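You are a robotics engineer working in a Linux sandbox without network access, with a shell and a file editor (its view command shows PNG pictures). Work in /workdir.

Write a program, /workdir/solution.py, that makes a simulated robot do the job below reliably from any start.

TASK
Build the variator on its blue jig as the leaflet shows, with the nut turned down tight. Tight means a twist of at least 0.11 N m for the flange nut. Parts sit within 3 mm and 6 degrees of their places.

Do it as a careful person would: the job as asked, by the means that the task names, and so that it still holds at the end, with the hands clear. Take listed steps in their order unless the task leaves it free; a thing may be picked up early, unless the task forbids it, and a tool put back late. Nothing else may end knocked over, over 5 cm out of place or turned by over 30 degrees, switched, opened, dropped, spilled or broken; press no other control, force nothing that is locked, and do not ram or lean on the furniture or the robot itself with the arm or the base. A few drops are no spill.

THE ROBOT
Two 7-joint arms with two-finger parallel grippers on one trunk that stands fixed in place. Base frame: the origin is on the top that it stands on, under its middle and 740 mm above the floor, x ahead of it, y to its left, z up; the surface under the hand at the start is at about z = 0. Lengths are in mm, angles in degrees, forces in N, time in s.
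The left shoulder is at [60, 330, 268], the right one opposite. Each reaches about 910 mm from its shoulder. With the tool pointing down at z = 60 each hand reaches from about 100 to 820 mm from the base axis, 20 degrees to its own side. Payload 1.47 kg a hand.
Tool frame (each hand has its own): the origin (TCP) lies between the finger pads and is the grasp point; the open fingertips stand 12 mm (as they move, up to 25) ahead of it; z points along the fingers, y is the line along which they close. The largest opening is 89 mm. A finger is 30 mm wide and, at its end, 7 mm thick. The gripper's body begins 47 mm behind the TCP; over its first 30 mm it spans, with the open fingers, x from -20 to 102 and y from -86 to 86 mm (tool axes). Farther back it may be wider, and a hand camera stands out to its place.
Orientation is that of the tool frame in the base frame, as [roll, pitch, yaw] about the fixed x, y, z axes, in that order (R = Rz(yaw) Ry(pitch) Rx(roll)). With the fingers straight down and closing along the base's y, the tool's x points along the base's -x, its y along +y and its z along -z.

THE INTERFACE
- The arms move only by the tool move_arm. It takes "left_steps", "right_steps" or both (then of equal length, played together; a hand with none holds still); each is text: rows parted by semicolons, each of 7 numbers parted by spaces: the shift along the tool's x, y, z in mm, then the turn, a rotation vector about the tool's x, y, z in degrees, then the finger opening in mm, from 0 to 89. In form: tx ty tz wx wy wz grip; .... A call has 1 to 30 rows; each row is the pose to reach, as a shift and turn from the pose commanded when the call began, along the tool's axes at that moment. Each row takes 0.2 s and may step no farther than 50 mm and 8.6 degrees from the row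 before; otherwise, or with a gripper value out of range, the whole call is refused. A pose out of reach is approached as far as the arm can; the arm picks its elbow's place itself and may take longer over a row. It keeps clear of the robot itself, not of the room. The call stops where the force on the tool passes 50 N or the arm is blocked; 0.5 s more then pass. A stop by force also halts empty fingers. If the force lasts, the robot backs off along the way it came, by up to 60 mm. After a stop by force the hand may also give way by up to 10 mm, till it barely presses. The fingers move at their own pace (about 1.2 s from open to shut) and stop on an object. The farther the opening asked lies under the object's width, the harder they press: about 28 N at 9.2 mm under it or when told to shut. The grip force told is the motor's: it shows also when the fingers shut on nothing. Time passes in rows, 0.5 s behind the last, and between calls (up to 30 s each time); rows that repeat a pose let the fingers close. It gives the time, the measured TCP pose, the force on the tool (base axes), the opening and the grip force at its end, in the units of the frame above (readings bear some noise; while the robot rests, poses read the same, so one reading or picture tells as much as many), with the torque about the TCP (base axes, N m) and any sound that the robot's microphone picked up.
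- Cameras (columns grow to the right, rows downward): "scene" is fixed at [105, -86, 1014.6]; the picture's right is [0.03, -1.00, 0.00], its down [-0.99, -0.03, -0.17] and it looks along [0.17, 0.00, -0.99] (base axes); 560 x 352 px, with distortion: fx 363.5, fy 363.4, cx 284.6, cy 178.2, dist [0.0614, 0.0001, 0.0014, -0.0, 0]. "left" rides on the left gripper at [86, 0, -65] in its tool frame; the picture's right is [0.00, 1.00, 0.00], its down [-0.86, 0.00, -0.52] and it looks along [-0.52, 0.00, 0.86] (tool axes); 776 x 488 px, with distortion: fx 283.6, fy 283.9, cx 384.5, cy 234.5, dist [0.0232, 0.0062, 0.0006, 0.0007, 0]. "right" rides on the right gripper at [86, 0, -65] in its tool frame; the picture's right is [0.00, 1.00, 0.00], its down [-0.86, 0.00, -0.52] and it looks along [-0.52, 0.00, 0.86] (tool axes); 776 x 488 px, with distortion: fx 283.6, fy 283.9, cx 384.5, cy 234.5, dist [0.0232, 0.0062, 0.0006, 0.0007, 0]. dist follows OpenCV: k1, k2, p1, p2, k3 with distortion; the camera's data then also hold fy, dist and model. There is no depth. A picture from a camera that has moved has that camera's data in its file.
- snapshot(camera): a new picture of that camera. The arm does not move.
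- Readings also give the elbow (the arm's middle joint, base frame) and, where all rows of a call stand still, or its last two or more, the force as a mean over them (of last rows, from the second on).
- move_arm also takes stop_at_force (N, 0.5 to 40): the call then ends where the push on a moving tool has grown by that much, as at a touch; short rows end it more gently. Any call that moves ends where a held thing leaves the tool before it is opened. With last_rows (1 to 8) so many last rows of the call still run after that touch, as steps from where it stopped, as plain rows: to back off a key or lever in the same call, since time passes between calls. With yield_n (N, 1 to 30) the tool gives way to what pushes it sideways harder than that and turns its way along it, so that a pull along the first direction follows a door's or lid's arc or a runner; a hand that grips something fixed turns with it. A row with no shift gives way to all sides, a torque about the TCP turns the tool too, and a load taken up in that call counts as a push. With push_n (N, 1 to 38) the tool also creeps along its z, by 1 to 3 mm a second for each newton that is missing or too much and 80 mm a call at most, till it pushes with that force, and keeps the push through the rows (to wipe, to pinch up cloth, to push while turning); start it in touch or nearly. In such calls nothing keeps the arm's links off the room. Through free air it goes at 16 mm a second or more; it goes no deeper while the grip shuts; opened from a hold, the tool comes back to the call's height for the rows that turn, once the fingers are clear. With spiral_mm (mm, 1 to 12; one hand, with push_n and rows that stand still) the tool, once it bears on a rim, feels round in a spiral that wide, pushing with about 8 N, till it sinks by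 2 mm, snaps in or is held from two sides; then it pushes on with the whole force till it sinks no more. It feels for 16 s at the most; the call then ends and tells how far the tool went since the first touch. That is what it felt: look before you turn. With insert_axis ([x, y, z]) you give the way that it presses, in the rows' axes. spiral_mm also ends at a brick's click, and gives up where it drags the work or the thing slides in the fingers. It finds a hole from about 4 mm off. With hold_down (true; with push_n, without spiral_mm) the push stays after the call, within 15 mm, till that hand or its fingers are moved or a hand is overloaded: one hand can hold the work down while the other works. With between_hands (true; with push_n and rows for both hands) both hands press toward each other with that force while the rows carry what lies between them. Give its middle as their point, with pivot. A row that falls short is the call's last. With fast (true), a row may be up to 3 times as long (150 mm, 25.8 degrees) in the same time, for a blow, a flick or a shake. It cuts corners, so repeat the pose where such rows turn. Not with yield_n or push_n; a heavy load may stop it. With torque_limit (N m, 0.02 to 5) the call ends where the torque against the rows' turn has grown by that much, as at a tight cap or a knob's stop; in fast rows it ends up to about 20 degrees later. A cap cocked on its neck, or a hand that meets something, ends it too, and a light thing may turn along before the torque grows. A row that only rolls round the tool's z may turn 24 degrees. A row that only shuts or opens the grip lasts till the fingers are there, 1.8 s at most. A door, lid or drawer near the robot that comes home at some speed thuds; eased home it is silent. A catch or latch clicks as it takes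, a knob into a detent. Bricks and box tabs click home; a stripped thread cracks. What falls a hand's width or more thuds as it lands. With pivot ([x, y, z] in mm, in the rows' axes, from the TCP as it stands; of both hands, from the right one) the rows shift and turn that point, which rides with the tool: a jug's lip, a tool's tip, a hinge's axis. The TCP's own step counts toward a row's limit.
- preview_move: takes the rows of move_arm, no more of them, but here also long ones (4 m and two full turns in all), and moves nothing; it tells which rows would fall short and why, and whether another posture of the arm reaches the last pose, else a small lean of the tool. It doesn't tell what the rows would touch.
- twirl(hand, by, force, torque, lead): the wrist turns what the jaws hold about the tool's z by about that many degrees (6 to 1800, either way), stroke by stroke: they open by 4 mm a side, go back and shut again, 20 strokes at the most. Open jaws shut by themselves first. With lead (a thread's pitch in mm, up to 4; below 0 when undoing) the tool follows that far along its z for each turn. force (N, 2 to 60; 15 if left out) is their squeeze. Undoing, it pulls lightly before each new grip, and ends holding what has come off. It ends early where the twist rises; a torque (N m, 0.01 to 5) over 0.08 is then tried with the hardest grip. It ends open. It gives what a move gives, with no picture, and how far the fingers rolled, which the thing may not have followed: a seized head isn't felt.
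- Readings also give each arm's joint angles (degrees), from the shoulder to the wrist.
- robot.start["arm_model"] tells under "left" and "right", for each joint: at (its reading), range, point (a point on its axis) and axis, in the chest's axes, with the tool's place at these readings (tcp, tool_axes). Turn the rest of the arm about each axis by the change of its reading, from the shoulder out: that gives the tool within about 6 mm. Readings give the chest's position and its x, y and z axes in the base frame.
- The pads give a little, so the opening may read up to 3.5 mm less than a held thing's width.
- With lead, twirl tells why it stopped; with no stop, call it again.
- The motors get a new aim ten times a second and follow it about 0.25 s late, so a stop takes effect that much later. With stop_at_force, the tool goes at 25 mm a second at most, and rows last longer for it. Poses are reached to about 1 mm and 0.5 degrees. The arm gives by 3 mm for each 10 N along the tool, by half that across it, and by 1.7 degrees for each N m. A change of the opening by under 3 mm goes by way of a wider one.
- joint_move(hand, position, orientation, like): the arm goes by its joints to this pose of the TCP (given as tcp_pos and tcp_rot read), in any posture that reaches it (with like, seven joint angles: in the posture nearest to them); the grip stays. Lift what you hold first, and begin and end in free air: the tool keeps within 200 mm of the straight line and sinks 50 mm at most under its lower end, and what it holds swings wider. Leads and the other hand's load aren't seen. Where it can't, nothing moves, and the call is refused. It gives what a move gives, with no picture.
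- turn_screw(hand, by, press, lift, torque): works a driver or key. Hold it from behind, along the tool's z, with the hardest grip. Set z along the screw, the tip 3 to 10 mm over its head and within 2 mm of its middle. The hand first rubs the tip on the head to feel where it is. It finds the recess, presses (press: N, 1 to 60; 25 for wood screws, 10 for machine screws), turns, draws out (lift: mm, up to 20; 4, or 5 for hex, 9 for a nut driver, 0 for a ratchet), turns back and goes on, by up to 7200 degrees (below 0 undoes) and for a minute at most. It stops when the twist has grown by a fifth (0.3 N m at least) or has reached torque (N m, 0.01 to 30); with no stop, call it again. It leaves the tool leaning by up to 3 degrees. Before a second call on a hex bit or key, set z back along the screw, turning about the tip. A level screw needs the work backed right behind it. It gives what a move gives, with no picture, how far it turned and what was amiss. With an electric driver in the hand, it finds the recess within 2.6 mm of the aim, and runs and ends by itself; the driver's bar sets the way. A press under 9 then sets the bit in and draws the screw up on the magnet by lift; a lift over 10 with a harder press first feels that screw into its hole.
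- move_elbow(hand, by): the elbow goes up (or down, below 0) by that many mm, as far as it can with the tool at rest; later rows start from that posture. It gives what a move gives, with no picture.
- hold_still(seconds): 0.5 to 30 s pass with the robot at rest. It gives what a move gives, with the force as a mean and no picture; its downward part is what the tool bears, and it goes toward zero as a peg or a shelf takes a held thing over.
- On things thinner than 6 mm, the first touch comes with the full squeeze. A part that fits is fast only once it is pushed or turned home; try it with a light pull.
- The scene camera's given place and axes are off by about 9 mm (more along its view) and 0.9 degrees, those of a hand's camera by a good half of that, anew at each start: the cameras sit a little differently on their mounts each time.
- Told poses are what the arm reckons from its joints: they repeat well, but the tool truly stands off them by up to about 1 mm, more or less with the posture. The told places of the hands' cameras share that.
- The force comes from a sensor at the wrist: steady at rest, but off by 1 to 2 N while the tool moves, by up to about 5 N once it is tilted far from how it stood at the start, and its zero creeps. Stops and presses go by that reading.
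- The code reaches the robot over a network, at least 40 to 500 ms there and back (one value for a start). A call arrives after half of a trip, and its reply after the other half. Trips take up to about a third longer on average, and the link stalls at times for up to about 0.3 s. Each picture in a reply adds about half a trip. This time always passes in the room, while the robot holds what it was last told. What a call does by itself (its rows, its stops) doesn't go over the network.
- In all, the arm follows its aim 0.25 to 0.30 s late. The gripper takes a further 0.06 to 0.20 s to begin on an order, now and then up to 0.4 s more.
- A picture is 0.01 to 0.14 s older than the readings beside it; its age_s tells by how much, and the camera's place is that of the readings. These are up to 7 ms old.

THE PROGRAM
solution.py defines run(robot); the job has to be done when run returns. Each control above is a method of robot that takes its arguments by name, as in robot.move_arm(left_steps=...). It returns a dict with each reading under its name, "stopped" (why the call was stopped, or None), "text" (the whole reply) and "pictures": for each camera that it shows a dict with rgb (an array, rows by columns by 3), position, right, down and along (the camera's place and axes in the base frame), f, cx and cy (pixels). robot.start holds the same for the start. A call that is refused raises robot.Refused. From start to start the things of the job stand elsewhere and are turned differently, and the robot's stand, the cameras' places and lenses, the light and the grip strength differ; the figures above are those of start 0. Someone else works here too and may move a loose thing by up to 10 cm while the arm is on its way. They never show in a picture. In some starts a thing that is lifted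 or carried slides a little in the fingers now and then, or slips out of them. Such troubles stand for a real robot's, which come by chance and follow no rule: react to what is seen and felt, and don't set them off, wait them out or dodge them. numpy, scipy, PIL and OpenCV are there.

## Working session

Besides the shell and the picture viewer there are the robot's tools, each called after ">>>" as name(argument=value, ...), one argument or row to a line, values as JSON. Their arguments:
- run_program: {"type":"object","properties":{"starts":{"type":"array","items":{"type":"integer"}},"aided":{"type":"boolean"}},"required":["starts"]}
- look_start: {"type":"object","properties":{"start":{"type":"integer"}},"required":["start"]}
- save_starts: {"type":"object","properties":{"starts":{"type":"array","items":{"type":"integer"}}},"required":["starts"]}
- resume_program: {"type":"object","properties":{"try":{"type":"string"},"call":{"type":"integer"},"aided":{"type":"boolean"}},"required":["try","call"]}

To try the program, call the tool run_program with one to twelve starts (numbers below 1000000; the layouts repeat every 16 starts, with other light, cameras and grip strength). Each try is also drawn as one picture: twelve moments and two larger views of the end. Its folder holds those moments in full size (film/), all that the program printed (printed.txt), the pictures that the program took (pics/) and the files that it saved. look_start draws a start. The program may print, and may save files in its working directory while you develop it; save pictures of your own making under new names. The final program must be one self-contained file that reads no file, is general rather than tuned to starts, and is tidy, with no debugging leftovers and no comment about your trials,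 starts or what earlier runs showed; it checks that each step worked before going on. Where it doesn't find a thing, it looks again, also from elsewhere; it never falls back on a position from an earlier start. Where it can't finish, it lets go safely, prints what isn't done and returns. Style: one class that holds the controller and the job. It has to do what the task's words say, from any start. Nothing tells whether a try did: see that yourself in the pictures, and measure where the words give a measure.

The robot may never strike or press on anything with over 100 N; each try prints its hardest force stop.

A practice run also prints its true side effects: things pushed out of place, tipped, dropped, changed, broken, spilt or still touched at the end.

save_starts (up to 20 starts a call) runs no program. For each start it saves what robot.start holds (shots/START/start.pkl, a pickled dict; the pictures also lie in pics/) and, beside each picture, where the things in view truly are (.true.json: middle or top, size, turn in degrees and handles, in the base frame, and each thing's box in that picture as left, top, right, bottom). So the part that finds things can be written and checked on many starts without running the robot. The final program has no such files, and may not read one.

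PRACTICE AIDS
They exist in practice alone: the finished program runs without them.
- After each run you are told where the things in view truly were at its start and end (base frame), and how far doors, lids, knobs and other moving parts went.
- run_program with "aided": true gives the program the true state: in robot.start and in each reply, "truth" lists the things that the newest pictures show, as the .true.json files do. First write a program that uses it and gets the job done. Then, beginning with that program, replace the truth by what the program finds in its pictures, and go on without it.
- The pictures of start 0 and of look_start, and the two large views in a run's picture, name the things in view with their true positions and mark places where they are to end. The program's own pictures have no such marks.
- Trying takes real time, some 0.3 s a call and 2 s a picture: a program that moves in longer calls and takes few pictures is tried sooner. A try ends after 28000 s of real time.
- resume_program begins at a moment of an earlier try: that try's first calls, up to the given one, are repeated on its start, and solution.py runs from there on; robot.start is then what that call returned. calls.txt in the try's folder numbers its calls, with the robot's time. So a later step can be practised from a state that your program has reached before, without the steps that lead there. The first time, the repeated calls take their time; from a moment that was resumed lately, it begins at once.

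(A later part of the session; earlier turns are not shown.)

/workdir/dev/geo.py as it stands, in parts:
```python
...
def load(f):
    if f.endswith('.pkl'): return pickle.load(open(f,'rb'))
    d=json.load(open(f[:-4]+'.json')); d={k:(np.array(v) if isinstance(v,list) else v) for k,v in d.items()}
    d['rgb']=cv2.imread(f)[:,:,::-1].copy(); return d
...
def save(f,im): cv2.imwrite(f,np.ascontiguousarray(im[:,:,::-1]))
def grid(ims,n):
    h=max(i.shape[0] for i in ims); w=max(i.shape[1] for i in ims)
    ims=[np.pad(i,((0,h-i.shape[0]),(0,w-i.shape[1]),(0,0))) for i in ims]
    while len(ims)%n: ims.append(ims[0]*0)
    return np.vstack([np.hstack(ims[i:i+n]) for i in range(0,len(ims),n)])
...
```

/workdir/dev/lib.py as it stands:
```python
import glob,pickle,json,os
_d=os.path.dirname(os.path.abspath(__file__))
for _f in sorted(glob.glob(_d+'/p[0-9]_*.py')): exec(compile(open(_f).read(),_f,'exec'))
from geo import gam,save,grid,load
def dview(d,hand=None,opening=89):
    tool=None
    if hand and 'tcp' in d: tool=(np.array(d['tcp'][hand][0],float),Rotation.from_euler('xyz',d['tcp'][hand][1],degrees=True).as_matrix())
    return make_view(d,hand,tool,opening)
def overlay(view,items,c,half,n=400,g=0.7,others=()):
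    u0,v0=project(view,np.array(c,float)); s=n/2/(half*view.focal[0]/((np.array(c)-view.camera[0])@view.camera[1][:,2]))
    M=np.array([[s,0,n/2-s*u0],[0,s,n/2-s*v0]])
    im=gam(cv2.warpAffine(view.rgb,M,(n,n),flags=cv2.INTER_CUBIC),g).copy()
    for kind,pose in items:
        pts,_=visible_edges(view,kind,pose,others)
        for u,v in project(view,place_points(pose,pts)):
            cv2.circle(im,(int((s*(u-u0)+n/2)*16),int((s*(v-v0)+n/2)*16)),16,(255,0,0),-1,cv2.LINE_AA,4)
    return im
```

>>> run_program(
  starts=[0,1,2,3,4,5,6,7],
  aided=true,
)

```text
start 0: the program ran to its end; ended at 79 s after 33 calls; force stops 0; side effects: none; picture: runs/007_start0/film.png
truly, at the start (base frame, mm): spacer ring middle [501.0, -219.0, 3.0], turned -85.0 degrees; pulley bush middle [158.0, -43.0, 20.0], turned 163.0 degrees; pulley half middle [321.0, 7.0, 17.0], turned 178.0 degrees; ramp plate middle [396.0, 153.0, 11.0], turned 160.0 degrees; roller weight middle [235.0, -252.0, 9.0], turned 58.0 degrees; roller weight middle [236.0, -14.0, 9.0], turned 68.0 degrees; roller weight middle [202.0, -73.0, 9.0], turned -58.0 degrees; roller weight middle [469.0, -47.0, 9.0], turned -96.0 degrees; roller weight middle [450.0, -108.0, 9.0], turned -166.0 degrees; roller weight middle [305.0, -236.0, 9.0], turned -65.0 degrees; slide guide middle [360.0, -447.0, 9.0], turned -143.0 degrees; slide guide middle [423.0, -216.0, 9.0], turned 149.0 degrees; thick washer middle [393.0, -153.0, 2.0], turned 68.0 degrees; flange nut middle [424.0, 25.0, 7.0], turned -86.0 degrees; variator leaflet middle [640.0, -179.0, 133.0], turned -91.0 degrees; grooved batten middle [340.0, -380.0, 7.0], turned -90.0 degrees
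truly, at the end (base frame, mm): spacer ring middle [501.0, -219.0, 3.0], turned -85.0 degrees; pulley bush middle [158.0, -43.0, 20.0], turned 163.0 degrees; pulley half middle [321.0, 7.0, 17.0], turned 178.0 degrees; ramp plate middle [396.0, 153.0, 11.0], turned 160.0 degrees; roller weight middle [235.0, -252.0, 9.0], turned 58.0 degrees; roller weight middle [236.0, -14.0, 9.0], turned 68.0 degrees; roller weight middle [202.0, -73.0, 9.0], turned -58.0 degrees; roller weight middle [469.0, -47.0, 9.0], turned -96.0 degrees; roller weight middle [450.0, -108.0, 9.0], turned -166.0 degrees; roller weight middle [305.0, -236.0, 9.0], turned -65.0 degrees; slide guide middle [360.0, -447.0, 9.0], turned -143.0 degrees; slide guide middle [423.0, -216.0, 9.0], turned 149.0 degrees; slide guide middle [154.0, -113.0, 9.0], turned 63.0 degrees; thick washer middle [393.0, -153.0, 2.0], turned 68.0 degrees; flange nut middle [424.0, 25.0, 7.0], turned -86.0 degrees; reed valve middle [420.0, 375.0, 31.0], turned -90.0 degrees
via [  3. -43.  19. 158.  11.  49.  13.] [ 37. -17.  10. 135.   0.  73. 113.] [ 48. -10.   0. 129. -10.  73. 142.]
via [ 47. -10.   2. 129. -10.  73. 142.] [ 18. -18.  12. 139.   6.  83.  -5.] [   6.  -42.   20.  151.   21.   83. -155.]
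0.7677778 [ 298. -142.    8.]
posture [ 58.   9.   0. 106.  -8.  77. 151.] [ 54.1   9.5   4.4 106.   -8.5  77.6 151.2]
0.7677778 [ 298. -142.    8.]
t 78.6

start 1: the program ran to its end; ended at 64 s after 32 calls; force stops 0; side effects: none; picture: runs/007_start1/film.png
truly, at the start (base frame, mm): spacer ring middle [197.0, -294.0, 3.0], turned 86.0 degrees; pulley bush middle [383.0, -44.0, 20.0], turned 125.0 degrees; pulley half middle [444.0, -141.0, 17.0], turned -161.0 degrees; ramp plate middle [355.0, 173.0, 11.0], turned 81.0 degrees; roller weight middle [436.0, -493.0, 9.0], turned 13.0 degrees; roller weight middle [287.0, -98.0, 17.0], turned 64.0 degrees; roller weight middle [406.0, -266.0, 9.0], turned 134.0 degrees; roller weight middle [462.0, -428.0, 7.0], turned -120.0 degrees; roller weight middle [295.0, -241.0, 9.0], turned 97.0 degrees; roller weight middle [397.0, 47.0, 9.0], turned 178.0 degrees; slide guide middle [396.0, -324.0, 9.0], turned -90.0 degrees; slide guide middle [162.0, -175.0, 9.0], turned -111.0 degrees; slide guide middle [192.0, -82.0, 9.0], turned -64.0 degrees; thick washer middle [186.0, 32.0, 2.0], turned 110.0 degrees; grooved batten middle [337.0, -410.0, 7.0], turned -88.0 degrees; variator leaflet middle [639.0, -145.0, 133.0], turned -90.0 degrees
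truly, at the end (base frame, mm): spacer ring middle [197.0, -294.0, 3.0], turned 86.0 degrees; pulley bush middle [383.0, -44.0, 20.0], turned 125.0 degrees; pulley half middle [444.0, -141.0, 17.0], turned -161.0 degrees; ramp plate middle [355.0, 173.0, 11.0], turned 81.0 degrees; roller weight middle [436.0, -493.0, 9.0], turned 13.0 degrees; roller weight middle [287.0, -98.0, 17.0], turned 64.0 degrees; roller weight middle [406.0, -266.0, 9.0], turned 134.0 degrees; roller weight middle [462.0, -428.0, 7.0], turned -120.0 degrees; roller weight middle [295.0, -241.0, 9.0], turned 97.0 degrees; roller weight middle [397.0, 47.0, 9.0], turned 178.0 degrees; slide guide middle [396.0, -324.0, 9.0], turned -90.0 degrees; slide guide middle [162.0, -175.0, 9.0], turned -111.0 degrees; slide guide middle [192.0, -82.0, 9.0], turned -64.0 degrees; thick washer middle [186.0, 32.0, 2.0], turned 110.0 degrees; flange nut middle [122.0, -393.0, 7.0], turned 77.0 degrees; reed valve middle [420.0, 375.0, 31.0], turned -90.0 degrees
via [ 47. -10.   2. 129. -10.  73. 142.] [ 18. -18.  12. 139.   6.  83.  -5.] [   6.  -42.   20.  151.   21.   83. -155.]
0.7174074 [ 296. -142.    8.]
0.76962966 [ 292. -150.    8.]
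t 64.0

start 2: the program ran to its end; ended at 73 s after 34 calls; force stops 0; side effects: none; picture: runs/007_start2/film.png
truly, at the start (base frame, mm): spacer ring middle [163.0, 148.0, 3.0], turned 108.0 degrees; pulley bush middle [411.0, -86.0, 20.0], turned -126.0 degrees; pulley half middle [278.0, 126.0, 17.0], turned -92.0 degrees; ramp plate middle [320.0, 258.0, 11.0], turned -140.0 degrees; roller weight middle [339.0, 4.0, 17.0], turned -27.0 degrees; roller weight middle [470.0, -220.0, 9.0], turned -55.0 degrees; roller weight middle [333.0, -198.0, 9.0], turned -4.0 degrees; roller weight middle [322.0, -372.0, 9.0], turned 65.0 degrees; roller weight middle [261.0, -161.0, 9.0], turned -10.0 degrees; roller weight middle [488.0, -305.0, 9.0], turned 36.0 degrees; slide guide middle [482.0, -94.0, 9.0], turned 138.0 degrees; slide guide middle [369.0, -227.0, 9.0], turned 22.0 degrees; slide guide middle [380.0, 39.0, 9.0], turned -163.0 degrees; thick washer middle [415.0, -202.0, 2.0], turned -92.0 degrees; flange nut middle [175.0, -146.0, 7.0], turned 1.0 degrees; grooved batten middle [340.0, -280.0, 7.0], turned -90.0 degrees
truly, at the end (base frame, mm): spacer ring middle [163.0, 148.0, 3.0], turned 108.0 degrees; pulley bush middle [411.0, -86.0, 20.0], turned -126.0 degrees; pulley half middle [278.0, 126.0, 17.0], turned -92.0 degrees; ramp plate middle [320.0, 258.0, 11.0], turned -140.0 degrees; roller weight middle [339.0, 4.0, 17.0], turned -27.0 degrees; roller weight middle [470.0, -220.0, 9.0], turned -55.0 degrees; roller weight middle [333.0, -198.0, 9.0], turned -4.0 degrees; roller weight middle [322.0, -372.0, 9.0], turned 65.0 degrees; roller weight middle [261.0, -161.0, 9.0], turned -10.0 degrees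; roller weight middle [488.0, -305.0, 9.0], turned 36.0 degrees; slide guide middle [482.0, -94.0, 9.0], turned 138.0 degrees; slide guide middle [369.0, -227.0, 9.0], turned 22.0 degrees; slide guide middle [380.0, 39.0, 9.0], turned -163.0 degrees; thick washer middle [415.0, -202.0, 2.0], turned -92.0 degrees; flange nut middle [175.0, -146.0, 7.0], turned 1.0 degrees; short spark plug middle [420.0, 395.0, 45.0], turned -90.0 degrees
via [  3. -43.  20. 158.  11.  49.  13.] [ 37. -17.  10. 135.   0.  73. 113.] [ 48. -10.   0. 129. -10.  73. 142.]
via [ 47. -10.   2. 129. -10.  73. 142.] [ 18. -18.  11. 139.   6.  83.  -5.] [   6.  -42.   20.  151.   21.   83. -155.]
0.75 [312. -44.   8.]
via [  10.  -41.   17.  151.   19.   83. -153.] [ 38. -17.  11. 151.   6.  47.  27.] [ 49.  -9.   0. 143.   0.  46. 120.]
posture [ 49.  -9.   0. 143.   0.  46. 120.] [ 44.6  -9.    3.9 143.4   1.1  45.5 119.4]
0.77444446 [298. -48.   8.]
t 73.3

start 3: the program ran to its end; ended at 70 s after 34 calls; force stops 0; side effects: none; picture: runs/007_start3/film.png
truly, at the start (base frame, mm): spacer ring middle [265.0, 183.0, 3.0], turned -95.0 degrees; pulley bush middle [342.0, 60.0, 20.0], turned 143.0 degrees; pulley half middle [138.0, -33.0, 17.0], turned 64.0 degrees; ramp plate middle [225.0, 272.0, 11.0], turned -12.0 degrees; roller weight middle [223.0, -131.0, 9.0], turned -8.0 degrees; roller weight middle [473.0, 20.0, 9.0], turned 25.0 degrees; roller weight middle [131.0, -220.0, 9.0], turned 174.0 degrees; roller weight middle [329.0, -39.0, 17.0], turned 2.0 degrees; roller weight middle [389.0, -185.0, 9.0], turned 40.0 degrees; roller weight middle [189.0, -190.0, 9.0], turned 173.0 degrees; slide guide middle [468.0, -218.0, 9.0], turned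 -117.0 degrees; slide guide middle [356.0, -343.0, 9.0], turned -93.0 degrees; slide guide middle [443.0, -67.0, 9.0], turned -159.0 degrees; thick washer middle [387.0, -121.0, 2.0], turned -33.0 degrees; flange nut middle [445.0, -29.0, 7.0], turned 91.0 degrees; grooved batten middle [340.0, -280.0, 7.0], turned -90.0 degrees
truly, at the end (base frame, mm): spacer ring middle [265.0, 183.0, 3.0], turned -95.0 degrees; pulley bush middle [342.0, 60.0, 20.0], turned 143.0 degrees; pulley half middle [138.0, -33.0, 17.0], turned 64.0 degrees; ramp plate middle [225.0, 272.0, 11.0], turned -12.0 degrees; roller weight middle [223.0, -131.0, 9.0], turned -8.0 degrees; roller weight middle [473.0, 20.0, 9.0], turned 25.0 degrees; roller weight middle [131.0, -220.0, 9.0], turned 174.0 degrees; roller weight middle [329.0, -39.0, 17.0], turned 2.0 degrees; roller weight middle [389.0, -185.0, 9.0], turned 40.0 degrees; roller weight middle [189.0, -190.0, 9.0], turned 173.0 degrees; slide guide middle [468.0, -218.0, 9.0], turned -117.0 degrees; slide guide middle [356.0, -343.0, 9.0], turned -93.0 degrees; slide guide middle [443.0, -67.0, 9.0], turned -159.0 degrees; thick washer middle [387.0, -121.0, 2.0], turned -33.0 degrees; flange nut middle [445.0, -29.0, 7.0], turned 91.0 degrees; short spark plug middle [420.0, 395.0, 45.0], turned -90.0 degrees
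via [  3. -43.  20. 158.  11.  49.  13.] [ 37. -17.  10. 135.   0.  73. 113.] [ 48. -10.   0. 129. -10.  73. 142.]
via [ 47. -10.   1. 129. -10.  73. 142.] [ 18. -18.  11. 139.   6.  83.  -5.] [   6.  -42.   20.  151.   21.   83. -155.]
0.6951852 [300. -52.   8.]
via [  10.  -41.   18.  151.   19.   83. -153.] [ 37. -21.  15. 147.  11.  50.  51.] [ 49. -12.   0. 146.  -0.  46. 120.]
0.7403704 [298. -46.   8.]
t 70.0

start 4: the program ran to its end; ended at 68 s after 34 calls; force stops 0; side effects: none; picture: runs/007_start4/film.png
truly, at the start (base frame, mm): spacer ring middle [345.0, 87.0, 3.0], turned 46.0 degrees; pulley bush middle [162.0, -1.0, 20.0], turned -135.0 degrees; pulley half middle [447.0, -37.0, 17.0], turned -145.0 degrees; ramp plate middle [382.0, 200.0, 11.0], turned 93.0 degrees; roller weight middle [219.0, 57.0, 9.0], turned -153.0 degrees; roller weight middle [169.0, -57.0, 9.0], turned 48.0 degrees; roller weight middle [262.0, -187.0, 9.0], turned -155.0 degrees; roller weight middle [278.0, -19.0, 17.0], turned 9.0 degrees; roller weight middle [223.0, 5.0, 9.0], turned 128.0 degrees; roller weight middle [215.0, -66.0, 9.0], turned 69.0 degrees; slide guide middle [367.0, -373.0, 9.0], turned -34.0 degrees; slide guide middle [357.0, -137.0, 9.0], turned 109.0 degrees; slide guide middle [225.0, -178.0, 9.0], turned 23.0 degrees; thick washer middle [129.0, 110.0, 2.0], turned 127.0 degrees; flange nut middle [506.0, -384.0, 7.0], turned -114.0 degrees; grooved batten middle [340.0, -280.0, 7.0], turned -90.0 degrees
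truly, at the end (base frame, mm): spacer ring middle [345.0, 87.0, 3.0], turned 46.0 degrees; pulley bush middle [162.0, -1.0, 20.0], turned -135.0 degrees; pulley half middle [447.0, -37.0, 17.0], turned -145.0 degrees; ramp plate middle [382.0, 200.0, 11.0], turned 93.0 degrees; roller weight middle [219.0, 57.0, 9.0], turned -153.0 degrees; roller weight middle [169.0, -57.0, 9.0], turned 48.0 degrees; roller weight middle [262.0, -187.0, 9.0], turned -155.0 degrees; roller weight middle [278.0, -19.0, 17.0], turned 9.0 degrees; roller weight middle [223.0, 5.0, 9.0], turned 128.0 degrees; roller weight middle [215.0, -66.0, 9.0], turned 69.0 degrees; slide guide middle [367.0, -373.0, 9.0], turned -34.0 degrees; slide guide middle [357.0, -137.0, 9.0], turned 109.0 degrees; slide guide middle [225.0, -178.0, 9.0], turned 23.0 degrees; thick washer middle [129.0, 110.0, 2.0], turned 127.0 degrees; flange nut middle [506.0, -384.0, 7.0], turned -114.0 degrees; short spark plug middle [420.0, 395.0, 45.0], turned -90.0 degrees
via [  3. -43.  19. 158.  11.  49.  13.] [ 37. -17.  10. 135.   0.  73. 113.] [ 48. -10.   0. 129. -10.  73. 142.]
via [ 47. -10.   1. 129. -10.  73. 142.] [ 18. -18.  11. 139.   6.  83.  -5.] [   6.  -42.   20.  151.   21.   83. -155.]
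0.6796296 [298. -46.   8.]
via [  10.  -41.   17.  151.   19.   82. -154.] [ 12. -31.  10. 145.   8.  73. -88.] [ 50. -11.   0. 145.   0.  46. 120.]
0.7003704 [300. -46.   8.]
t 67.7

start 5: the program ran to its end; ended at 64 s after 32 calls; force stops 0; side effects: none; picture: runs/007_start5/film.png
truly, at the start (base frame, mm): spacer ring middle [282.0, 24.0, 3.0], turned -137.0 degrees; pulley bush middle [399.0, -204.0, 20.0], turned -51.0 degrees; pulley half middle [115.0, 109.0, 17.0], turned 173.0 degrees; ramp plate middle [460.0, 42.0, 11.0], turned 20.0 degrees; roller weight middle [471.0, -431.0, 9.0], turned -108.0 degrees; roller weight middle [244.0, -213.0, 9.0], turned -5.0 degrees; roller weight middle [385.0, -403.0, 9.0], turned 158.0 degrees; roller weight middle [370.0, -16.0, 9.0], turned 70.0 degrees; roller weight middle [217.0, -248.0, 9.0], turned 28.0 degrees; roller weight middle [421.0, -301.0, 9.0], turned 47.0 degrees; slide guide middle [215.0, -136.0, 9.0], turned 71.0 degrees; slide guide middle [498.0, -216.0, 9.0], turned -33.0 degrees; slide guide middle [446.0, -242.0, 9.0], turned 97.0 degrees; thick washer middle [133.0, -143.0, 2.0], turned 120.0 degrees; flange nut middle [503.0, -43.0, 7.0], turned -6.0 degrees; variator leaflet middle [643.0, -220.0, 133.0], turned -90.0 degrees
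truly, at the end (base frame, mm): spacer ring middle [282.0, 24.0, 3.0], turned -137.0 degrees; pulley bush middle [399.0, -204.0, 20.0], turned -51.0 degrees; pulley half middle [115.0, 109.0, 17.0], turned 173.0 degrees; ramp plate middle [460.0, 42.0, 11.0], turned 20.0 degrees; roller weight middle [471.0, -431.0, 9.0], turned -108.0 degrees; roller weight middle [244.0, -213.0, 9.0], turned -5.0 degrees; roller weight middle [385.0, -403.0, 9.0], turned 158.0 degrees; roller weight middle [370.0, -16.0, 9.0], turned 70.0 degrees; roller weight middle [217.0, -248.0, 9.0], turned 28.0 degrees; roller weight middle [421.0, -301.0, 9.0], turned 47.0 degrees; slide guide middle [215.0, -136.0, 9.0], turned 71.0 degrees; slide guide middle [498.0, -216.0, 9.0], turned -33.0 degrees; slide guide middle [446.0, -242.0, 9.0], turned 97.0 degrees; thick washer middle [133.0, -143.0, 2.0], turned 120.0 degrees; flange nut middle [503.0, -43.0, 7.0], turned -6.0 degrees; reed valve middle [420.0, 375.0, 31.0], turned -90.0 degrees
via [ 47. -10.   2. 129. -10.  73. 142.] [ 18. -18.  11. 139.   6.  83.  -5.] [   6.  -42.   20.  151.   21.   83. -155.]
0.7866667 [ 298. -152.    8.]
posture [ 58.   9.   0. 106.  -8.  77. 151.] [ 54.    9.5   4.6 106.   -8.7  77.5 151.4]
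0.7866667 [ 298. -152.    8.]
t 63.6

start 6: the program ran to its end; ended at 63 s after 32 calls; force stops 0; side effects: none; picture: runs/007_start6/film.png
truly, at the start (base frame, mm): spacer ring middle [117.0, -44.0, 3.0], turned 131.0 degrees; pulley bush middle [348.0, -159.0, 20.0], turned 130.0 degrees; pulley half middle [86.0, 188.0, 17.0], turned -128.0 degrees; ramp plate middle [409.0, 94.0, 11.0], turned -111.0 degrees; roller weight middle [297.0, 27.0, 9.0], turned -29.0 degrees; roller weight middle [394.0, -139.0, 9.0], turned 100.0 degrees; roller weight middle [117.0, -155.0, 9.0], turned 51.0 degrees; roller weight middle [385.0, -231.0, 9.0], turned -54.0 degrees; roller weight middle [212.0, 24.0, 9.0], turned -21.0 degrees; roller weight middle [230.0, -151.0, 17.0], turned -140.0 degrees; slide guide middle [303.0, -234.0, 9.0], turned 45.0 degrees; slide guide middle [324.0, -267.0, 9.0], turned -80.0 degrees; slide guide middle [300.0, -182.0, 9.0], turned -75.0 degrees; thick washer middle [105.0, 14.0, 2.0], turned 6.0 degrees; flange nut middle [148.0, -252.0, 7.0], turned 29.0 degrees; variator leaflet middle [594.0, -90.0, 133.0], turned -90.0 degrees
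truly, at the end (base frame, mm): spacer ring middle [117.0, -44.0, 3.0], turned 131.0 degrees; pulley bush middle [348.0, -159.0, 20.0], turned 130.0 degrees; pulley half middle [86.0, 188.0, 17.0], turned -128.0 degrees; ramp plate middle [409.0, 94.0, 11.0], turned -111.0 degrees; roller weight middle [297.0, 27.0, 9.0], turned -29.0 degrees; roller weight middle [394.0, -139.0, 9.0], turned 100.0 degrees; roller weight middle [117.0, -155.0, 9.0], turned 51.0 degrees; roller weight middle [385.0, -231.0, 9.0], turned -54.0 degrees; roller weight middle [212.0, 24.0, 9.0], turned -21.0 degrees; roller weight middle [230.0, -151.0, 17.0], turned -140.0 degrees; slide guide middle [303.0, -234.0, 9.0], turned 45.0 degrees; slide guide middle [324.0, -267.0, 9.0], turned -80.0 degrees; slide guide middle [300.0, -182.0, 9.0], turned -75.0 degrees; thick washer middle [105.0, 14.0, 2.0], turned 6.0 degrees; flange nut middle [148.0, -252.0, 7.0], turned 29.0 degrees; short spark plug middle [370.0, 345.0, 45.0], turned -90.0 degrees
via [ 47. -10.   1. 129. -10.  73. 142.] [ 18. -18.  11. 139.   6.  83.  -5.] [   6.  -42.   20.  151.   21.   83. -155.]
0.75777775 [250. -94.   8.]
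0.75777775 [250. -94.   8.]
posture [  66.    6.    0.  126.    0.   48. -120.] [  60.4    6.1    5.4  126.    -0.6   47.9 -119.7]
t 63.0

start 7: the program ran to its end; ended at 68 s after 33 calls; force stops 0; side effects: none; picture: runs/007_start7/film.png
truly, at the start (base frame, mm): spacer ring middle [118.0, 58.0, 3.0], turned 12.0 degrees; pulley bush middle [330.0, -35.0, 20.0], turned 178.0 degrees; pulley half middle [282.0, 204.0, 17.0], turned -152.0 degrees; ramp plate middle [426.0, 63.0, 11.0], turned 4.0 degrees; roller weight middle [430.0, -70.0, 9.0], turned 138.0 degrees; roller weight middle [289.0, -388.0, 9.0], turned -118.0 degrees; roller weight middle [278.0, -28.0, 17.0], turned -81.0 degrees; roller weight middle [296.0, -100.0, 9.0], turned -109.0 degrees; roller weight middle [189.0, -299.0, 9.0], turned -7.0 degrees; roller weight middle [103.0, -156.0, 9.0], turned 59.0 degrees; slide guide middle [130.0, -5.0, 9.0], turned -58.0 degrees; slide guide middle [367.0, -85.0, 9.0], turned 174.0 degrees; slide guide middle [219.0, -179.0, 9.0], turned -49.0 degrees; thick washer middle [414.0, -327.0, 2.0], turned -56.0 degrees; flange nut middle [10.0, -176.0, 7.0], turned -153.0 degrees; grooved batten middle [290.0, -230.0, 7.0], turned -90.0 degrees
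truly, at the end (base frame, mm): spacer ring middle [118.0, 58.0, 3.0], turned 12.0 degrees; pulley bush middle [330.0, -35.0, 20.0], turned 178.0 degrees; pulley half middle [282.0, 204.0, 17.0], turned -152.0 degrees; ramp plate middle [426.0, 63.0, 11.0], turned 4.0 degrees; roller weight middle [430.0, -70.0, 9.0], turned 138.0 degrees; roller weight middle [289.0, -388.0, 9.0], turned -118.0 degrees; roller weight middle [278.0, -28.0, 17.0], turned -81.0 degrees; roller weight middle [296.0, -100.0, 9.0], turned -109.0 degrees; roller weight middle [189.0, -299.0, 9.0], turned -7.0 degrees; roller weight middle [103.0, -156.0, 9.0], turned 59.0 degrees; slide guide middle [130.0, -5.0, 9.0], turned -58.0 degrees; slide guide middle [367.0, -85.0, 9.0], turned 174.0 degrees; slide guide middle [219.0, -179.0, 9.0], turned -49.0 degrees; thick washer middle [414.0, -327.0, 2.0], turned -56.0 degrees; flange nut middle [10.0, -176.0, 7.0], turned -153.0 degrees; short spark plug middle [370.0, 445.0, 45.0], turned -90.0 degrees
via [ 47. -10.   2. 129. -10.  73. 142.] [ 18. -18.  12. 139.   6.  83.  -5.] [   6.  -42.   20.  151.   21.   83. -155.]
0.7911111 [254.  12.   8.]
via [  10.  -41.   18.  151.   19.   82. -154.] [ 27. -20.   5. 143.  11.  77. -71.] [ 60.  -7.   0. 141.   0.  46. 120.]
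posture [  60.   -7.    0.  141.    0.   46. -120.] [  66.    -6.9   -5.4  141.1   -1.1   45.7 -119.3]
0.8155556 [250.   0.   8.]
posture [ 60.  -9.   0. 143.  -0.  46. 120.] [ 53.   -9.    7.1 143.3   1.6  45.8 118.9]
t 67.9
```

>>> run_program(
  starts=[8,9,10,11,12,13,14,15],
  aided=true,
)

```text
start 8: the program ran to its end; ended at 67 s after 34 calls; force stops 0; side effects: none; picture: runs/008_start8/film.png
truly, at the start (base frame, mm): spacer ring middle [411.0, -20.0, 3.0], turned 15.0 degrees; pulley bush middle [428.0, -79.0, 20.0], turned 23.0 degrees; pulley half middle [106.0, 99.0, 17.0], turned 83.0 degrees; ramp plate middle [407.0, 104.0, 11.0], turned 24.0 degrees; roller weight middle [44.0, -152.0, 9.0], turned 92.0 degrees; roller weight middle [439.0, -200.0, 9.0], turned -18.0 degrees; roller weight middle [61.0, -94.0, 9.0], turned -126.0 degrees; roller weight middle [482.0, -100.0, 9.0], turned -132.0 degrees; roller weight middle [208.0, -403.0, 9.0], turned -13.0 degrees; roller weight middle [409.0, -346.0, 9.0], turned -29.0 degrees; slide guide middle [296.0, -157.0, 9.0], turned 126.0 degrees; slide guide middle [474.0, -66.0, 9.0], turned -80.0 degrees; slide guide middle [333.0, -193.0, 9.0], turned -175.0 degrees; thick washer middle [174.0, -45.0, 2.0], turned 173.0 degrees; flange nut middle [503.0, -221.0, 7.0], turned 111.0 degrees; variator leaflet middle [646.0, -39.0, 133.0], turned -90.0 degrees
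truly, at the end (base frame, mm): spacer ring middle [411.0, -20.0, 3.0], turned 15.0 degrees; pulley bush middle [428.0, -79.0, 20.0], turned 23.0 degrees; pulley half middle [106.0, 99.0, 17.0], turned 83.0 degrees; ramp plate middle [407.0, 104.0, 11.0], turned 24.0 degrees; roller weight middle [44.0, -152.0, 9.0], turned 92.0 degrees; roller weight middle [439.0, -200.0, 9.0], turned -18.0 degrees; roller weight middle [61.0, -94.0, 9.0], turned -126.0 degrees; roller weight middle [482.0, -100.0, 9.0], turned -132.0 degrees; roller weight middle [208.0, -403.0, 9.0], turned -13.0 degrees; roller weight middle [409.0, -346.0, 9.0], turned -29.0 degrees; slide guide middle [296.0, -157.0, 9.0], turned 126.0 degrees; slide guide middle [474.0, -66.0, 9.0], turned -80.0 degrees; slide guide middle [333.0, -193.0, 9.0], turned -175.0 degrees; thick washer middle [174.0, -45.0, 2.0], turned 173.0 degrees; flange nut middle [503.0, -221.0, 7.0], turned 111.0 degrees; short spark plug middle [420.0, 395.0, 45.0], turned -90.0 degrees
via [  3. -43.  19. 158.  11.  49.  13.] [ 37. -17.  10. 135.   0.  72. 113.] [ 48. -10.   0. 129. -10.  73. 142.]
via [ 47. -10.   2. 129. -10.  73. 142.] [ 18. -18.  11. 139.   6.  83.  -5.] [   6.  -42.   20.  151.   21.   83. -155.]
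0.8059259 [300. -44.   8.]
via [  10.  -41.   17.  151.   19.   83. -153.] [ 12. -30.  10. 145.   8.  73. -87.] [ 50. -11.   0. 145.  -0.  46. 120.]
0.8159259 [298. -40.   8.]
t 67.4

start 9: the program ran to its end; ended at 75 s after 34 calls; force stops 0; side effects: none; picture: runs/008_start9/film.png
truly, at the start (base frame, mm): spacer ring middle [194.0, -160.0, 3.0], turned -118.0 degrees; pulley bush middle [431.0, 76.0, 20.0], turned -161.0 degrees; pulley half middle [181.0, 134.0, 17.0], turned 143.0 degrees; ramp plate middle [444.0, 222.0, 11.0], turned 117.0 degrees; roller weight middle [182.0, -10.0, 9.0], turned 5.0 degrees; roller weight middle [204.0, -153.0, 15.0], turned -121.0 degrees; roller weight middle [448.0, -37.0, 9.0], turned -50.0 degrees; roller weight middle [402.0, -29.0, 9.0], turned 33.0 degrees; roller weight middle [391.0, -91.0, 9.0], turned -141.0 degrees; roller weight middle [331.0, -196.0, 9.0], turned -22.0 degrees; slide guide middle [160.0, -352.0, 9.0], turned 61.0 degrees; slide guide middle [472.0, -109.0, 9.0], turned 12.0 degrees; slide guide middle [495.0, 14.0, 9.0], turned -165.0 degrees; thick washer middle [487.0, -179.0, 2.0], turned 22.0 degrees; flange nut middle [310.0, -143.0, 7.0], turned 73.0 degrees; short spark plug middle [420.0, 395.0, 45.0], turned -90.0 degrees
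truly, at the end (base frame, mm): spacer ring middle [194.0, -160.0, 3.0], turned -118.0 degrees; pulley bush middle [431.0, 76.0, 20.0], turned -161.0 degrees; pulley half middle [181.0, 134.0, 17.0], turned 143.0 degrees; ramp plate middle [444.0, 222.0, 11.0], turned 117.0 degrees; roller weight middle [182.0, -10.0, 9.0], turned 5.0 degrees; roller weight middle [204.0, -153.0, 15.0], turned -121.0 degrees; roller weight middle [448.0, -37.0, 9.0], turned -50.0 degrees; roller weight middle [402.0, -29.0, 9.0], turned 33.0 degrees; roller weight middle [391.0, -91.0, 9.0], turned -141.0 degrees; roller weight middle [331.0, -196.0, 9.0], turned -22.0 degrees; slide guide middle [160.0, -352.0, 9.0], turned 61.0 degrees; slide guide middle [472.0, -109.0, 9.0], turned 12.0 degrees; slide guide middle [495.0, 14.0, 9.0], turned -165.0 degrees; thick washer middle [487.0, -179.0, 2.0], turned 22.0 degrees; flange nut middle [310.0, -143.0, 7.0], turned 73.0 degrees; short spark plug middle [420.0, 395.0, 45.0], turned -90.0 degrees
via [  3. -43.  19. 158.  11.  49.  13.] [ 37. -17.  10. 135.   0.  73. 113.] [ 48. -10.   0. 129. -10.  73. 142.]
via [ 47. -10.   1. 129. -10.  73. 142.] [ 18. -18.  11. 139.   6.  83.  -5.] [   6.  -42.   20.  151.   21.   83. -155.]
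0.6522222 [294. -46.   8.]
via [  10.  -41.   18.  151.   19.   83. -153.] [ 38. -21.  15. 147.  11.  50.  51.] [ 51. -12.   0. 146.  -0.  46. 120.]
posture [ 58.   9.   0. 106.  -8.  77. 151.] [ 54.    9.5   4.6 106.1  -8.8  77.4 151.6]
0.7437037 [298. -42.   8.]
t 75.0

start 10: the program ran to its end; ended at 80 s after 35 calls; force stops 0; side effects: none; picture: runs/008_start10/film.png
truly, at the start (base frame, mm): spacer ring middle [320.0, 98.0, 3.0], turned -31.0 degrees; pulley bush middle [192.0, 17.0, 20.0], turned 37.0 degrees; pulley half middle [228.0, 203.0, 17.0], turned -179.0 degrees; ramp plate middle [401.0, 290.0, 11.0], turned 69.0 degrees; roller weight middle [381.0, -76.0, 9.0], turned -4.0 degrees; roller weight middle [195.0, -41.0, 9.0], turned -48.0 degrees; roller weight middle [256.0, 90.0, 9.0], turned 22.0 degrees; roller weight middle [333.0, -386.0, 9.0], turned 119.0 degrees; roller weight middle [259.0, -205.0, 9.0], turned -105.0 degrees; roller weight middle [396.0, -171.0, 9.0], turned 166.0 degrees; slide guide middle [502.0, 28.0, 9.0], turned -177.0 degrees; slide guide middle [417.0, 53.0, 9.0], turned 72.0 degrees; slide guide middle [413.0, -394.0, 9.0], turned 122.0 degrees; thick washer middle [339.0, -153.0, 2.0], turned 113.0 degrees; flange nut middle [501.0, -101.0, 7.0], turned -140.0 degrees; grooved batten middle [340.0, -280.0, 7.0], turned -90.0 degrees
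truly, at the end (base frame, mm): spacer ring middle [320.0, 98.0, 3.0], turned -31.0 degrees; pulley bush middle [192.0, 17.0, 20.0], turned 37.0 degrees; pulley half middle [228.0, 203.0, 17.0], turned -179.0 degrees; ramp plate middle [401.0, 290.0, 11.0], turned 69.0 degrees; roller weight middle [381.0, -76.0, 9.0], turned -4.0 degrees; roller weight middle [195.0, -41.0, 9.0], turned -48.0 degrees; roller weight middle [256.0, 90.0, 9.0], turned 22.0 degrees; roller weight middle [333.0, -386.0, 9.0], turned 119.0 degrees; roller weight middle [259.0, -205.0, 9.0], turned -105.0 degrees; roller weight middle [396.0, -171.0, 9.0], turned 166.0 degrees; slide guide middle [502.0, 28.0, 9.0], turned -177.0 degrees; slide guide middle [417.0, 53.0, 9.0], turned 72.0 degrees; slide guide middle [413.0, -394.0, 9.0], turned 122.0 degrees; thick washer middle [339.0, -153.0, 2.0], turned 113.0 degrees; flange nut middle [501.0, -101.0, 7.0], turned -140.0 degrees; short spark plug middle [420.0, 395.0, 45.0], turned -90.0 degrees
via [  60.  -21.  -33.  123.  -12.   75. -148.] [ 27. -25. -11. 142. -10.  74. -44.] [-10. -41.  20. 153.  -2.  68.  96.]
via [  3. -43.  20. 158.  11.  49.  13.] [ 37. -17.  10. 135.   0.  73. 113.] [ 48. -10.   0. 129. -10.  73. 142.]
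via [ 47. -10.   1. 129. -10.  73. 142.] [ 18. -18.  11. 139.   6.  83.  -5.] [   6.  -42.   20.  151.   21.   83. -155.]
0.7625926 [294. -42.   8.]
via [  10.  -41.   18.  151.   19.   83. -153.] [ 12. -30.  10. 145.   8.  73. -87.] [ 51. -11.   0. 145.  -0.  46. 120.]
posture [ 51. -11.   0. 145.  -0.  46. 120.] [ 46.6 -10.9   4.4 145.3   1.1  45.7 119.3]
posture [ 51. -11.   0. 145.  -0.  46.  -0.] [ 55.5 -11.1  -4.6 145.5  -1.4  45.4   1. ]
posture [ 58.   9.   0. 106.  -8.  77. 151.] [ 54.4   9.7   4.1 105.8  -8.7  77.8 151.4]
0.7996296 [302. -40.   8.]
t 79.7

start 11: the program ran to its end; ended at 79 s after 34 calls; force stops 0; side effects: none; picture: runs/008_start11/film.png
truly, at the start (base frame, mm): spacer ring middle [394.0, -102.0, 3.0], turned 42.0 degrees; pulley bush middle [233.0, 57.0, 20.0], turned -75.0 degrees; pulley half middle [182.0, 172.0, 17.0], turned -115.0 degrees; ramp plate middle [420.0, 149.0, 11.0], turned -16.0 degrees; roller weight middle [371.0, -215.0, 9.0], turned 151.0 degrees; roller weight middle [491.0, -118.0, 9.0], turned -4.0 degrees; roller weight middle [197.0, -68.0, 9.0], turned 114.0 degrees; roller weight middle [130.0, -218.0, 9.0], turned 55.0 degrees; roller weight middle [130.0, -110.0, 9.0], turned 179.0 degrees; roller weight middle [323.0, -219.0, 9.0], turned 48.0 degrees; slide guide middle [290.0, 46.0, 9.0], turned -43.0 degrees; slide guide middle [443.0, -65.0, 9.0], turned 58.0 degrees; slide guide middle [196.0, 29.0, 9.0], turned -113.0 degrees; thick washer middle [491.0, -18.0, 2.0], turned 170.0 degrees; flange nut middle [273.0, -140.0, 7.0], turned 176.0 degrees; grooved batten middle [340.0, -280.0, 7.0], turned -90.0 degrees
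truly, at the end (base frame, mm): spacer ring middle [394.0, -102.0, 3.0], turned 42.0 degrees; pulley bush middle [233.0, 57.0, 20.0], turned -75.0 degrees; pulley half middle [182.0, 172.0, 17.0], turned -115.0 degrees; ramp plate middle [420.0, 149.0, 11.0], turned -16.0 degrees; roller weight middle [371.0, -215.0, 9.0], turned 151.0 degrees; roller weight middle [491.0, -118.0, 9.0], turned -4.0 degrees; roller weight middle [197.0, -68.0, 9.0], turned 114.0 degrees; roller weight middle [130.0, -218.0, 9.0], turned 55.0 degrees; roller weight middle [130.0, -110.0, 9.0], turned 179.0 degrees; roller weight middle [323.0, -219.0, 9.0], turned 48.0 degrees; slide guide middle [290.0, 46.0, 9.0], turned -43.0 degrees; slide guide middle [443.0, -65.0, 9.0], turned 58.0 degrees; slide guide middle [196.0, 29.0, 9.0], turned -113.0 degrees; thick washer middle [491.0, -18.0, 2.0], turned 170.0 degrees; flange nut middle [273.0, -140.0, 7.0], turned 176.0 degrees; short spark plug middle [420.0, 395.0, 45.0], turned -90.0 degrees
via [  3. -43.  19. 158.  11.  49.  13.] [ 37. -17.  10. 135.   0.  72. 113.] [ 48. -10.   0. 129. -10.  73. 143.]
via [ 48. -10.   1. 129. -10.  73. 142.] [ 18. -18.  11. 139.   6.  83.  -5.] [   6.  -42.   20.  151.   21.   83. -155.]
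0.73814815 [298. -48.   8.]
via [  10.  -42.   17.  151.   19.   82. -153.] [ 11. -24.  10. 147.   9.  67. -57.] [ 50. -11.   0. 146.   0.  46. 120.]
0.82629627 [298. -40.   8.]
t 79.1

start 12: the program ran to its end; ended at 65 s after 33 calls; force stops 0; side effects: none; picture: runs/008_start12/film.png
truly, at the start (base frame, mm): spacer ring middle [233.0, -179.0, 3.0], turned 93.0 degrees; pulley bush middle [368.0, 88.0, 20.0], turned -16.0 degrees; pulley half middle [294.0, 261.0, 17.0], turned -174.0 degrees; ramp plate middle [450.0, -145.0, 11.0], turned 7.0 degrees; roller weight middle [250.0, 60.0, 9.0], turned 138.0 degrees; roller weight middle [209.0, -36.0, 9.0], turned -160.0 degrees; roller weight middle [229.0, -99.0, 9.0], turned 73.0 degrees; roller weight middle [385.0, -56.0, 9.0], turned -180.0 degrees; roller weight middle [313.0, -25.0, 17.0], turned -40.0 degrees; roller weight middle [476.0, 1.0, 9.0], turned 58.0 degrees; slide guide middle [180.0, -340.0, 9.0], turned 115.0 degrees; slide guide middle [421.0, -432.0, 9.0], turned -36.0 degrees; slide guide middle [166.0, -14.0, 9.0], turned -173.0 degrees; thick washer middle [312.0, -226.0, 2.0], turned -13.0 degrees; flange nut middle [488.0, -271.0, 7.0], turned 115.0 degrees; grooved batten middle [340.0, -280.0, 7.0], turned -90.0 degrees
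truly, at the end (base frame, mm): spacer ring middle [233.0, -179.0, 3.0], turned 93.0 degrees; pulley bush middle [368.0, 88.0, 20.0], turned -16.0 degrees; pulley half middle [294.0, 261.0, 17.0], turned -174.0 degrees; ramp plate middle [450.0, -145.0, 11.0], turned 7.0 degrees; roller weight middle [250.0, 60.0, 9.0], turned 138.0 degrees; roller weight middle [209.0, -36.0, 9.0], turned -160.0 degrees; roller weight middle [229.0, -99.0, 9.0], turned 73.0 degrees; roller weight middle [385.0, -56.0, 9.0], turned -180.0 degrees; roller weight middle [313.0, -25.0, 17.0], turned -40.0 degrees; roller weight middle [476.0, 1.0, 9.0], turned 58.0 degrees; slide guide middle [180.0, -340.0, 9.0], turned 115.0 degrees; slide guide middle [421.0, -432.0, 9.0], turned -36.0 degrees; slide guide middle [166.0, -14.0, 9.0], turned -173.0 degrees; thick washer middle [312.0, -226.0, 2.0], turned -13.0 degrees; flange nut middle [488.0, -271.0, 7.0], turned 115.0 degrees; short spark plug middle [420.0, 395.0, 45.0], turned -90.0 degrees
via [ 47. -10.   1. 129. -10.  73. 142.] [ 18. -18.  11. 139.   6.  83.  -5.] [   6.  -42.   20.  151.   21.   83. -155.]
0.73 [298. -48.   8.]
via [  10.  -41.   18.  151.   19.   83. -153.] [ 12. -31.  10. 146.   8.  73. -87.] [ 50. -11.   0. 146.   0.  46. 120.]
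0.73 [298. -48.   8.]
t 64.6

start 13: the program ran to its end; ended at 67 s after 34 calls; force stops 0; side effects: none; picture: runs/008_start13/film.png
truly, at the start (base frame, mm): spacer ring middle [244.0, -135.0, 3.0], turned 137.0 degrees; pulley bush middle [125.0, 159.0, 20.0], turned -110.0 degrees; pulley half middle [383.0, -67.0, 17.0], turned -173.0 degrees; ramp plate middle [394.0, 191.0, 11.0], turned 164.0 degrees; roller weight middle [355.0, -162.0, 9.0], turned -108.0 degrees; roller weight middle [119.0, 34.0, 9.0], turned 33.0 degrees; roller weight middle [351.0, -238.0, 20.0], turned -74.0 degrees; roller weight middle [410.0, -167.0, 9.0], turned -138.0 degrees; roller weight middle [104.0, -99.0, 9.0], turned -145.0 degrees; roller weight middle [173.0, -120.0, 9.0], turned -23.0 degrees; slide guide middle [70.0, -168.0, 9.0], turned 174.0 degrees; slide guide middle [194.0, -82.0, 9.0], turned 103.0 degrees; slide guide middle [199.0, 123.0, 9.0], turned 40.0 degrees; thick washer middle [270.0, 134.0, 2.0], turned 153.0 degrees; flange nut middle [486.0, -315.0, 7.0], turned -156.0 degrees; grooved batten middle [289.0, -234.0, 7.0], turned -94.0 degrees
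truly, at the end (base frame, mm): spacer ring middle [244.0, -135.0, 3.0], turned 137.0 degrees; pulley bush middle [125.0, 159.0, 20.0], turned -110.0 degrees; pulley half middle [383.0, -67.0, 17.0], turned -173.0 degrees; ramp plate middle [394.0, 191.0, 11.0], turned 164.0 degrees; roller weight middle [355.0, -162.0, 9.0], turned -108.0 degrees; roller weight middle [119.0, 34.0, 9.0], turned 33.0 degrees; roller weight middle [351.0, -238.0, 20.0], turned -74.0 degrees; roller weight middle [410.0, -167.0, 9.0], turned -138.0 degrees; roller weight middle [104.0, -99.0, 9.0], turned -145.0 degrees; roller weight middle [173.0, -120.0, 9.0], turned -23.0 degrees; slide guide middle [70.0, -168.0, 9.0], turned 174.0 degrees; slide guide middle [194.0, -82.0, 9.0], turned 103.0 degrees; slide guide middle [199.0, 123.0, 9.0], turned 40.0 degrees; thick washer middle [270.0, 134.0, 2.0], turned 153.0 degrees; flange nut middle [486.0, -315.0, 7.0], turned -156.0 degrees; inlet stub middle [200.0, 405.0, 15.0], turned -90.0 degrees
via [  3. -42.  20. 158.  11.  50.  13.] [ 37. -17.  10. 135.   0.  73. 113.] [ 48. -10.   0. 129. -10.  73. 142.]
via [ 46. -10.   2. 129. -10.  73. 142.] [ 18. -18.  12. 139.   6.  83.  -5.] [   6.  -42.   20.  151.   21.   83. -155.]
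0.69555557 [254.  10.   8.]
via [   9.  -42.   18.  151.   20.   83. -154.] [ 12. -29.  10. 141.   8.  73. -88.] [ 60.  -7.   0. 141.   0.  46. 120.]
posture [ 60.  -7.   0. 141.   0.  46. 120.] [ 54.1  -7.1   6.1 141.2   1.1  45.9 119.3]
0.69555557 [254.  10.   8.]
posture [ 59. -10.   0. 145.   0.  46. 120.] [ 54.1 -10.5   4.6 144.7   1.3  45.6 119. ]
t 67.4

start 14: the program ran to its end; ended at 71 s after 34 calls; force stops 0; side effects: none; picture: runs/008_start14/film.png
truly, at the start (base frame, mm): spacer ring middle [283.0, -203.0, 3.0], turned 119.0 degrees; pulley bush middle [327.0, 106.0, 20.0], turned 30.0 degrees; pulley half middle [122.0, 167.0, 17.0], turned 4.0 degrees; ramp plate middle [409.0, 260.0, 11.0], turned 97.0 degrees; roller weight middle [324.0, -26.0, 17.0], turned -43.0 degrees; roller weight middle [196.0, -294.0, 9.0], turned 129.0 degrees; roller weight middle [250.0, 64.0, 9.0], turned -168.0 degrees; roller weight middle [509.0, -313.0, 9.0], turned 38.0 degrees; roller weight middle [331.0, -345.0, 9.0], turned -114.0 degrees; roller weight middle [353.0, 57.0, 9.0], turned 98.0 degrees; slide guide middle [223.0, 17.0, 9.0], turned 18.0 degrees; slide guide middle [393.0, 6.0, 9.0], turned -32.0 degrees; slide guide middle [365.0, -394.0, 9.0], turned 14.0 degrees; thick washer middle [398.0, -61.0, 2.0], turned 154.0 degrees; flange nut middle [469.0, 29.0, 7.0], turned -71.0 degrees; grooved batten middle [340.0, -280.0, 7.0], turned -90.0 degrees
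truly, at the end (base frame, mm): spacer ring middle [283.0, -203.0, 3.0], turned 119.0 degrees; pulley bush middle [327.0, 106.0, 20.0], turned 30.0 degrees; pulley half middle [122.0, 167.0, 17.0], turned 4.0 degrees; ramp plate middle [409.0, 260.0, 11.0], turned 97.0 degrees; roller weight middle [324.0, -26.0, 17.0], turned -43.0 degrees; roller weight middle [196.0, -294.0, 9.0], turned 129.0 degrees; roller weight middle [250.0, 64.0, 9.0], turned -168.0 degrees; roller weight middle [509.0, -313.0, 9.0], turned 38.0 degrees; roller weight middle [331.0, -345.0, 9.0], turned -114.0 degrees; roller weight middle [353.0, 57.0, 9.0], turned 98.0 degrees; slide guide middle [223.0, 17.0, 9.0], turned 18.0 degrees; slide guide middle [393.0, 6.0, 9.0], turned -32.0 degrees; slide guide middle [365.0, -394.0, 9.0], turned 14.0 degrees; thick washer middle [398.0, -61.0, 2.0], turned 154.0 degrees; flange nut middle [469.0, 29.0, 7.0], turned -71.0 degrees; inlet stub middle [250.0, 355.0, 15.0], turned -90.0 degrees
via [  3. -43.  20. 158.  11.  49.  13.] [ 37. -17.  10. 135.   0.  73. 113.] [ 48. -10.   0. 129. -10.  73. 142.]
via [ 47. -10.   1. 129. -10.  73. 142.] [ 18. -18.  11. 139.   6.  83.  -5.] [   6.  -42.   20.  151.   21.   83. -155.]
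0.74407405 [300. -48.   8.]
via [  10.  -41.   18.  151.   19.   83. -153.] [ 12. -31.  10. 145.   8.  73. -87.] [ 50. -11.   0. 145.   0.  46. 120.]
0.74407405 [300. -48.   8.]
t 70.5

start 15: the program ran to its end; ended at 65 s after 33 calls; force stops 0; side effects: none; picture: runs/008_start15/film.png
truly, at the start (base frame, mm): spacer ring middle [87.0, -122.0, 3.0], turned -35.0 degrees; pulley bush middle [373.0, -172.0, 20.0], turned -20.0 degrees; pulley half middle [291.0, 199.0, 17.0], turned -13.0 degrees; ramp plate middle [432.0, 50.0, 11.0], turned 149.0 degrees; roller weight middle [329.0, -370.0, 9.0], turned -8.0 degrees; roller weight middle [429.0, -86.0, 9.0], turned -136.0 degrees; roller weight middle [227.0, -406.0, 9.0], turned 93.0 degrees; roller weight middle [456.0, -49.0, 9.0], turned 95.0 degrees; roller weight middle [400.0, -323.0, 9.0], turned -160.0 degrees; roller weight middle [307.0, -226.0, 7.0], turned 17.0 degrees; slide guide middle [153.0, -21.0, 9.0], turned -90.0 degrees; slide guide middle [469.0, -151.0, 9.0], turned -125.0 degrees; slide guide middle [115.0, -40.0, 9.0], turned -140.0 degrees; thick washer middle [94.0, -199.0, 2.0], turned 1.0 degrees; flange nut middle [439.0, -380.0, 7.0], turned 64.0 degrees; variator leaflet middle [624.0, -103.0, 133.0], turned -86.0 degrees
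truly, at the end (base frame, mm): spacer ring middle [87.0, -122.0, 3.0], turned -35.0 degrees; pulley bush middle [373.0, -172.0, 20.0], turned -20.0 degrees; pulley half middle [291.0, 199.0, 17.0], turned -13.0 degrees; ramp plate middle [432.0, 50.0, 11.0], turned 149.0 degrees; roller weight middle [329.0, -370.0, 9.0], turned -8.0 degrees; roller weight middle [429.0, -86.0, 9.0], turned -136.0 degrees; roller weight middle [227.0, -406.0, 9.0], turned 93.0 degrees; roller weight middle [456.0, -49.0, 9.0], turned 95.0 degrees; roller weight middle [400.0, -323.0, 9.0], turned -160.0 degrees; roller weight middle [307.0, -226.0, 7.0], turned 17.0 degrees; slide guide middle [153.0, -21.0, 9.0], turned -90.0 degrees; slide guide middle [469.0, -151.0, 9.0], turned -125.0 degrees; slide guide middle [115.0, -40.0, 9.0], turned -140.0 degrees; thick washer middle [94.0, -199.0, 2.0], turned 1.0 degrees; flange nut middle [439.0, -380.0, 7.0], turned 64.0 degrees; short spark plug middle [420.0, 395.0, 45.0], turned -90.0 degrees
via [ 47. -10.   2. 129. -10.  73. 142.] [ 18. -18.  11. 139.   6.  83.  -5.] [   6.  -42.   20.  151.   21.   83. -155.]
0.7959259 [300. -44.   8.]
via [  10.  -42.   17.  151.   20.   83. -153.] [ 12. -31.  10. 145.   8.  73. -87.] [ 50. -10.   0. 145.  -0.  46. 120.]
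posture [ 50. -10.   0. 145.  -0.  46. 120.] [ 44.4 -10.5   5.5 144.7   1.4  45.9 119. ]
0.83074075 [300. -36.   8.]
posture [ 57.   1.   0. 132.  -0.  47.   0.] [ 5.19e+01  1.20e+00  4.70e+00  1.32e+02  1.00e-01  4.68e+01 -1.00e-01]
posture [ 57.   1.   0. 132.  -0.  47. 120.] [ 51.2   1.1   5.6 132.3  -0.3  46.4 120.2]
t 64.5
```

```bash
cd /workdir/dev; cat >> lib.py <<'E'
def rundir(s): return glob.glob(f'/workdir/runs/00[78]_start{s}')[0]
def views_of(s,names):
    out=[]
    for n in names:
        d=load(f'{rundir(s)}/{n}.pkl'); v=dview(d,d['hand']); v.truth=d['truth']; out.append(v)
    return out
E
cat > t3.py <<'E'
from lib import *
ims=[]
for s in (2,5,11,14):
    ims+=[cv2.resize(v.rgb,None,fx=.52,fy=.52,interpolation=cv2.INTER_AREA) for v in views_of(s,['right0','right3','rightcal0','left0'])]
for s in (3,8):
    ims+=[cv2.resize(v.rgb,None,fx=.52,fy=.52,interpolation=cv2.INTER_AREA) for v in views_of(s,['right1','left3','leftcal2','left1'])]
save('a.png',grid(ims,4))
E
python t3.py
```

```text
(no output)
```

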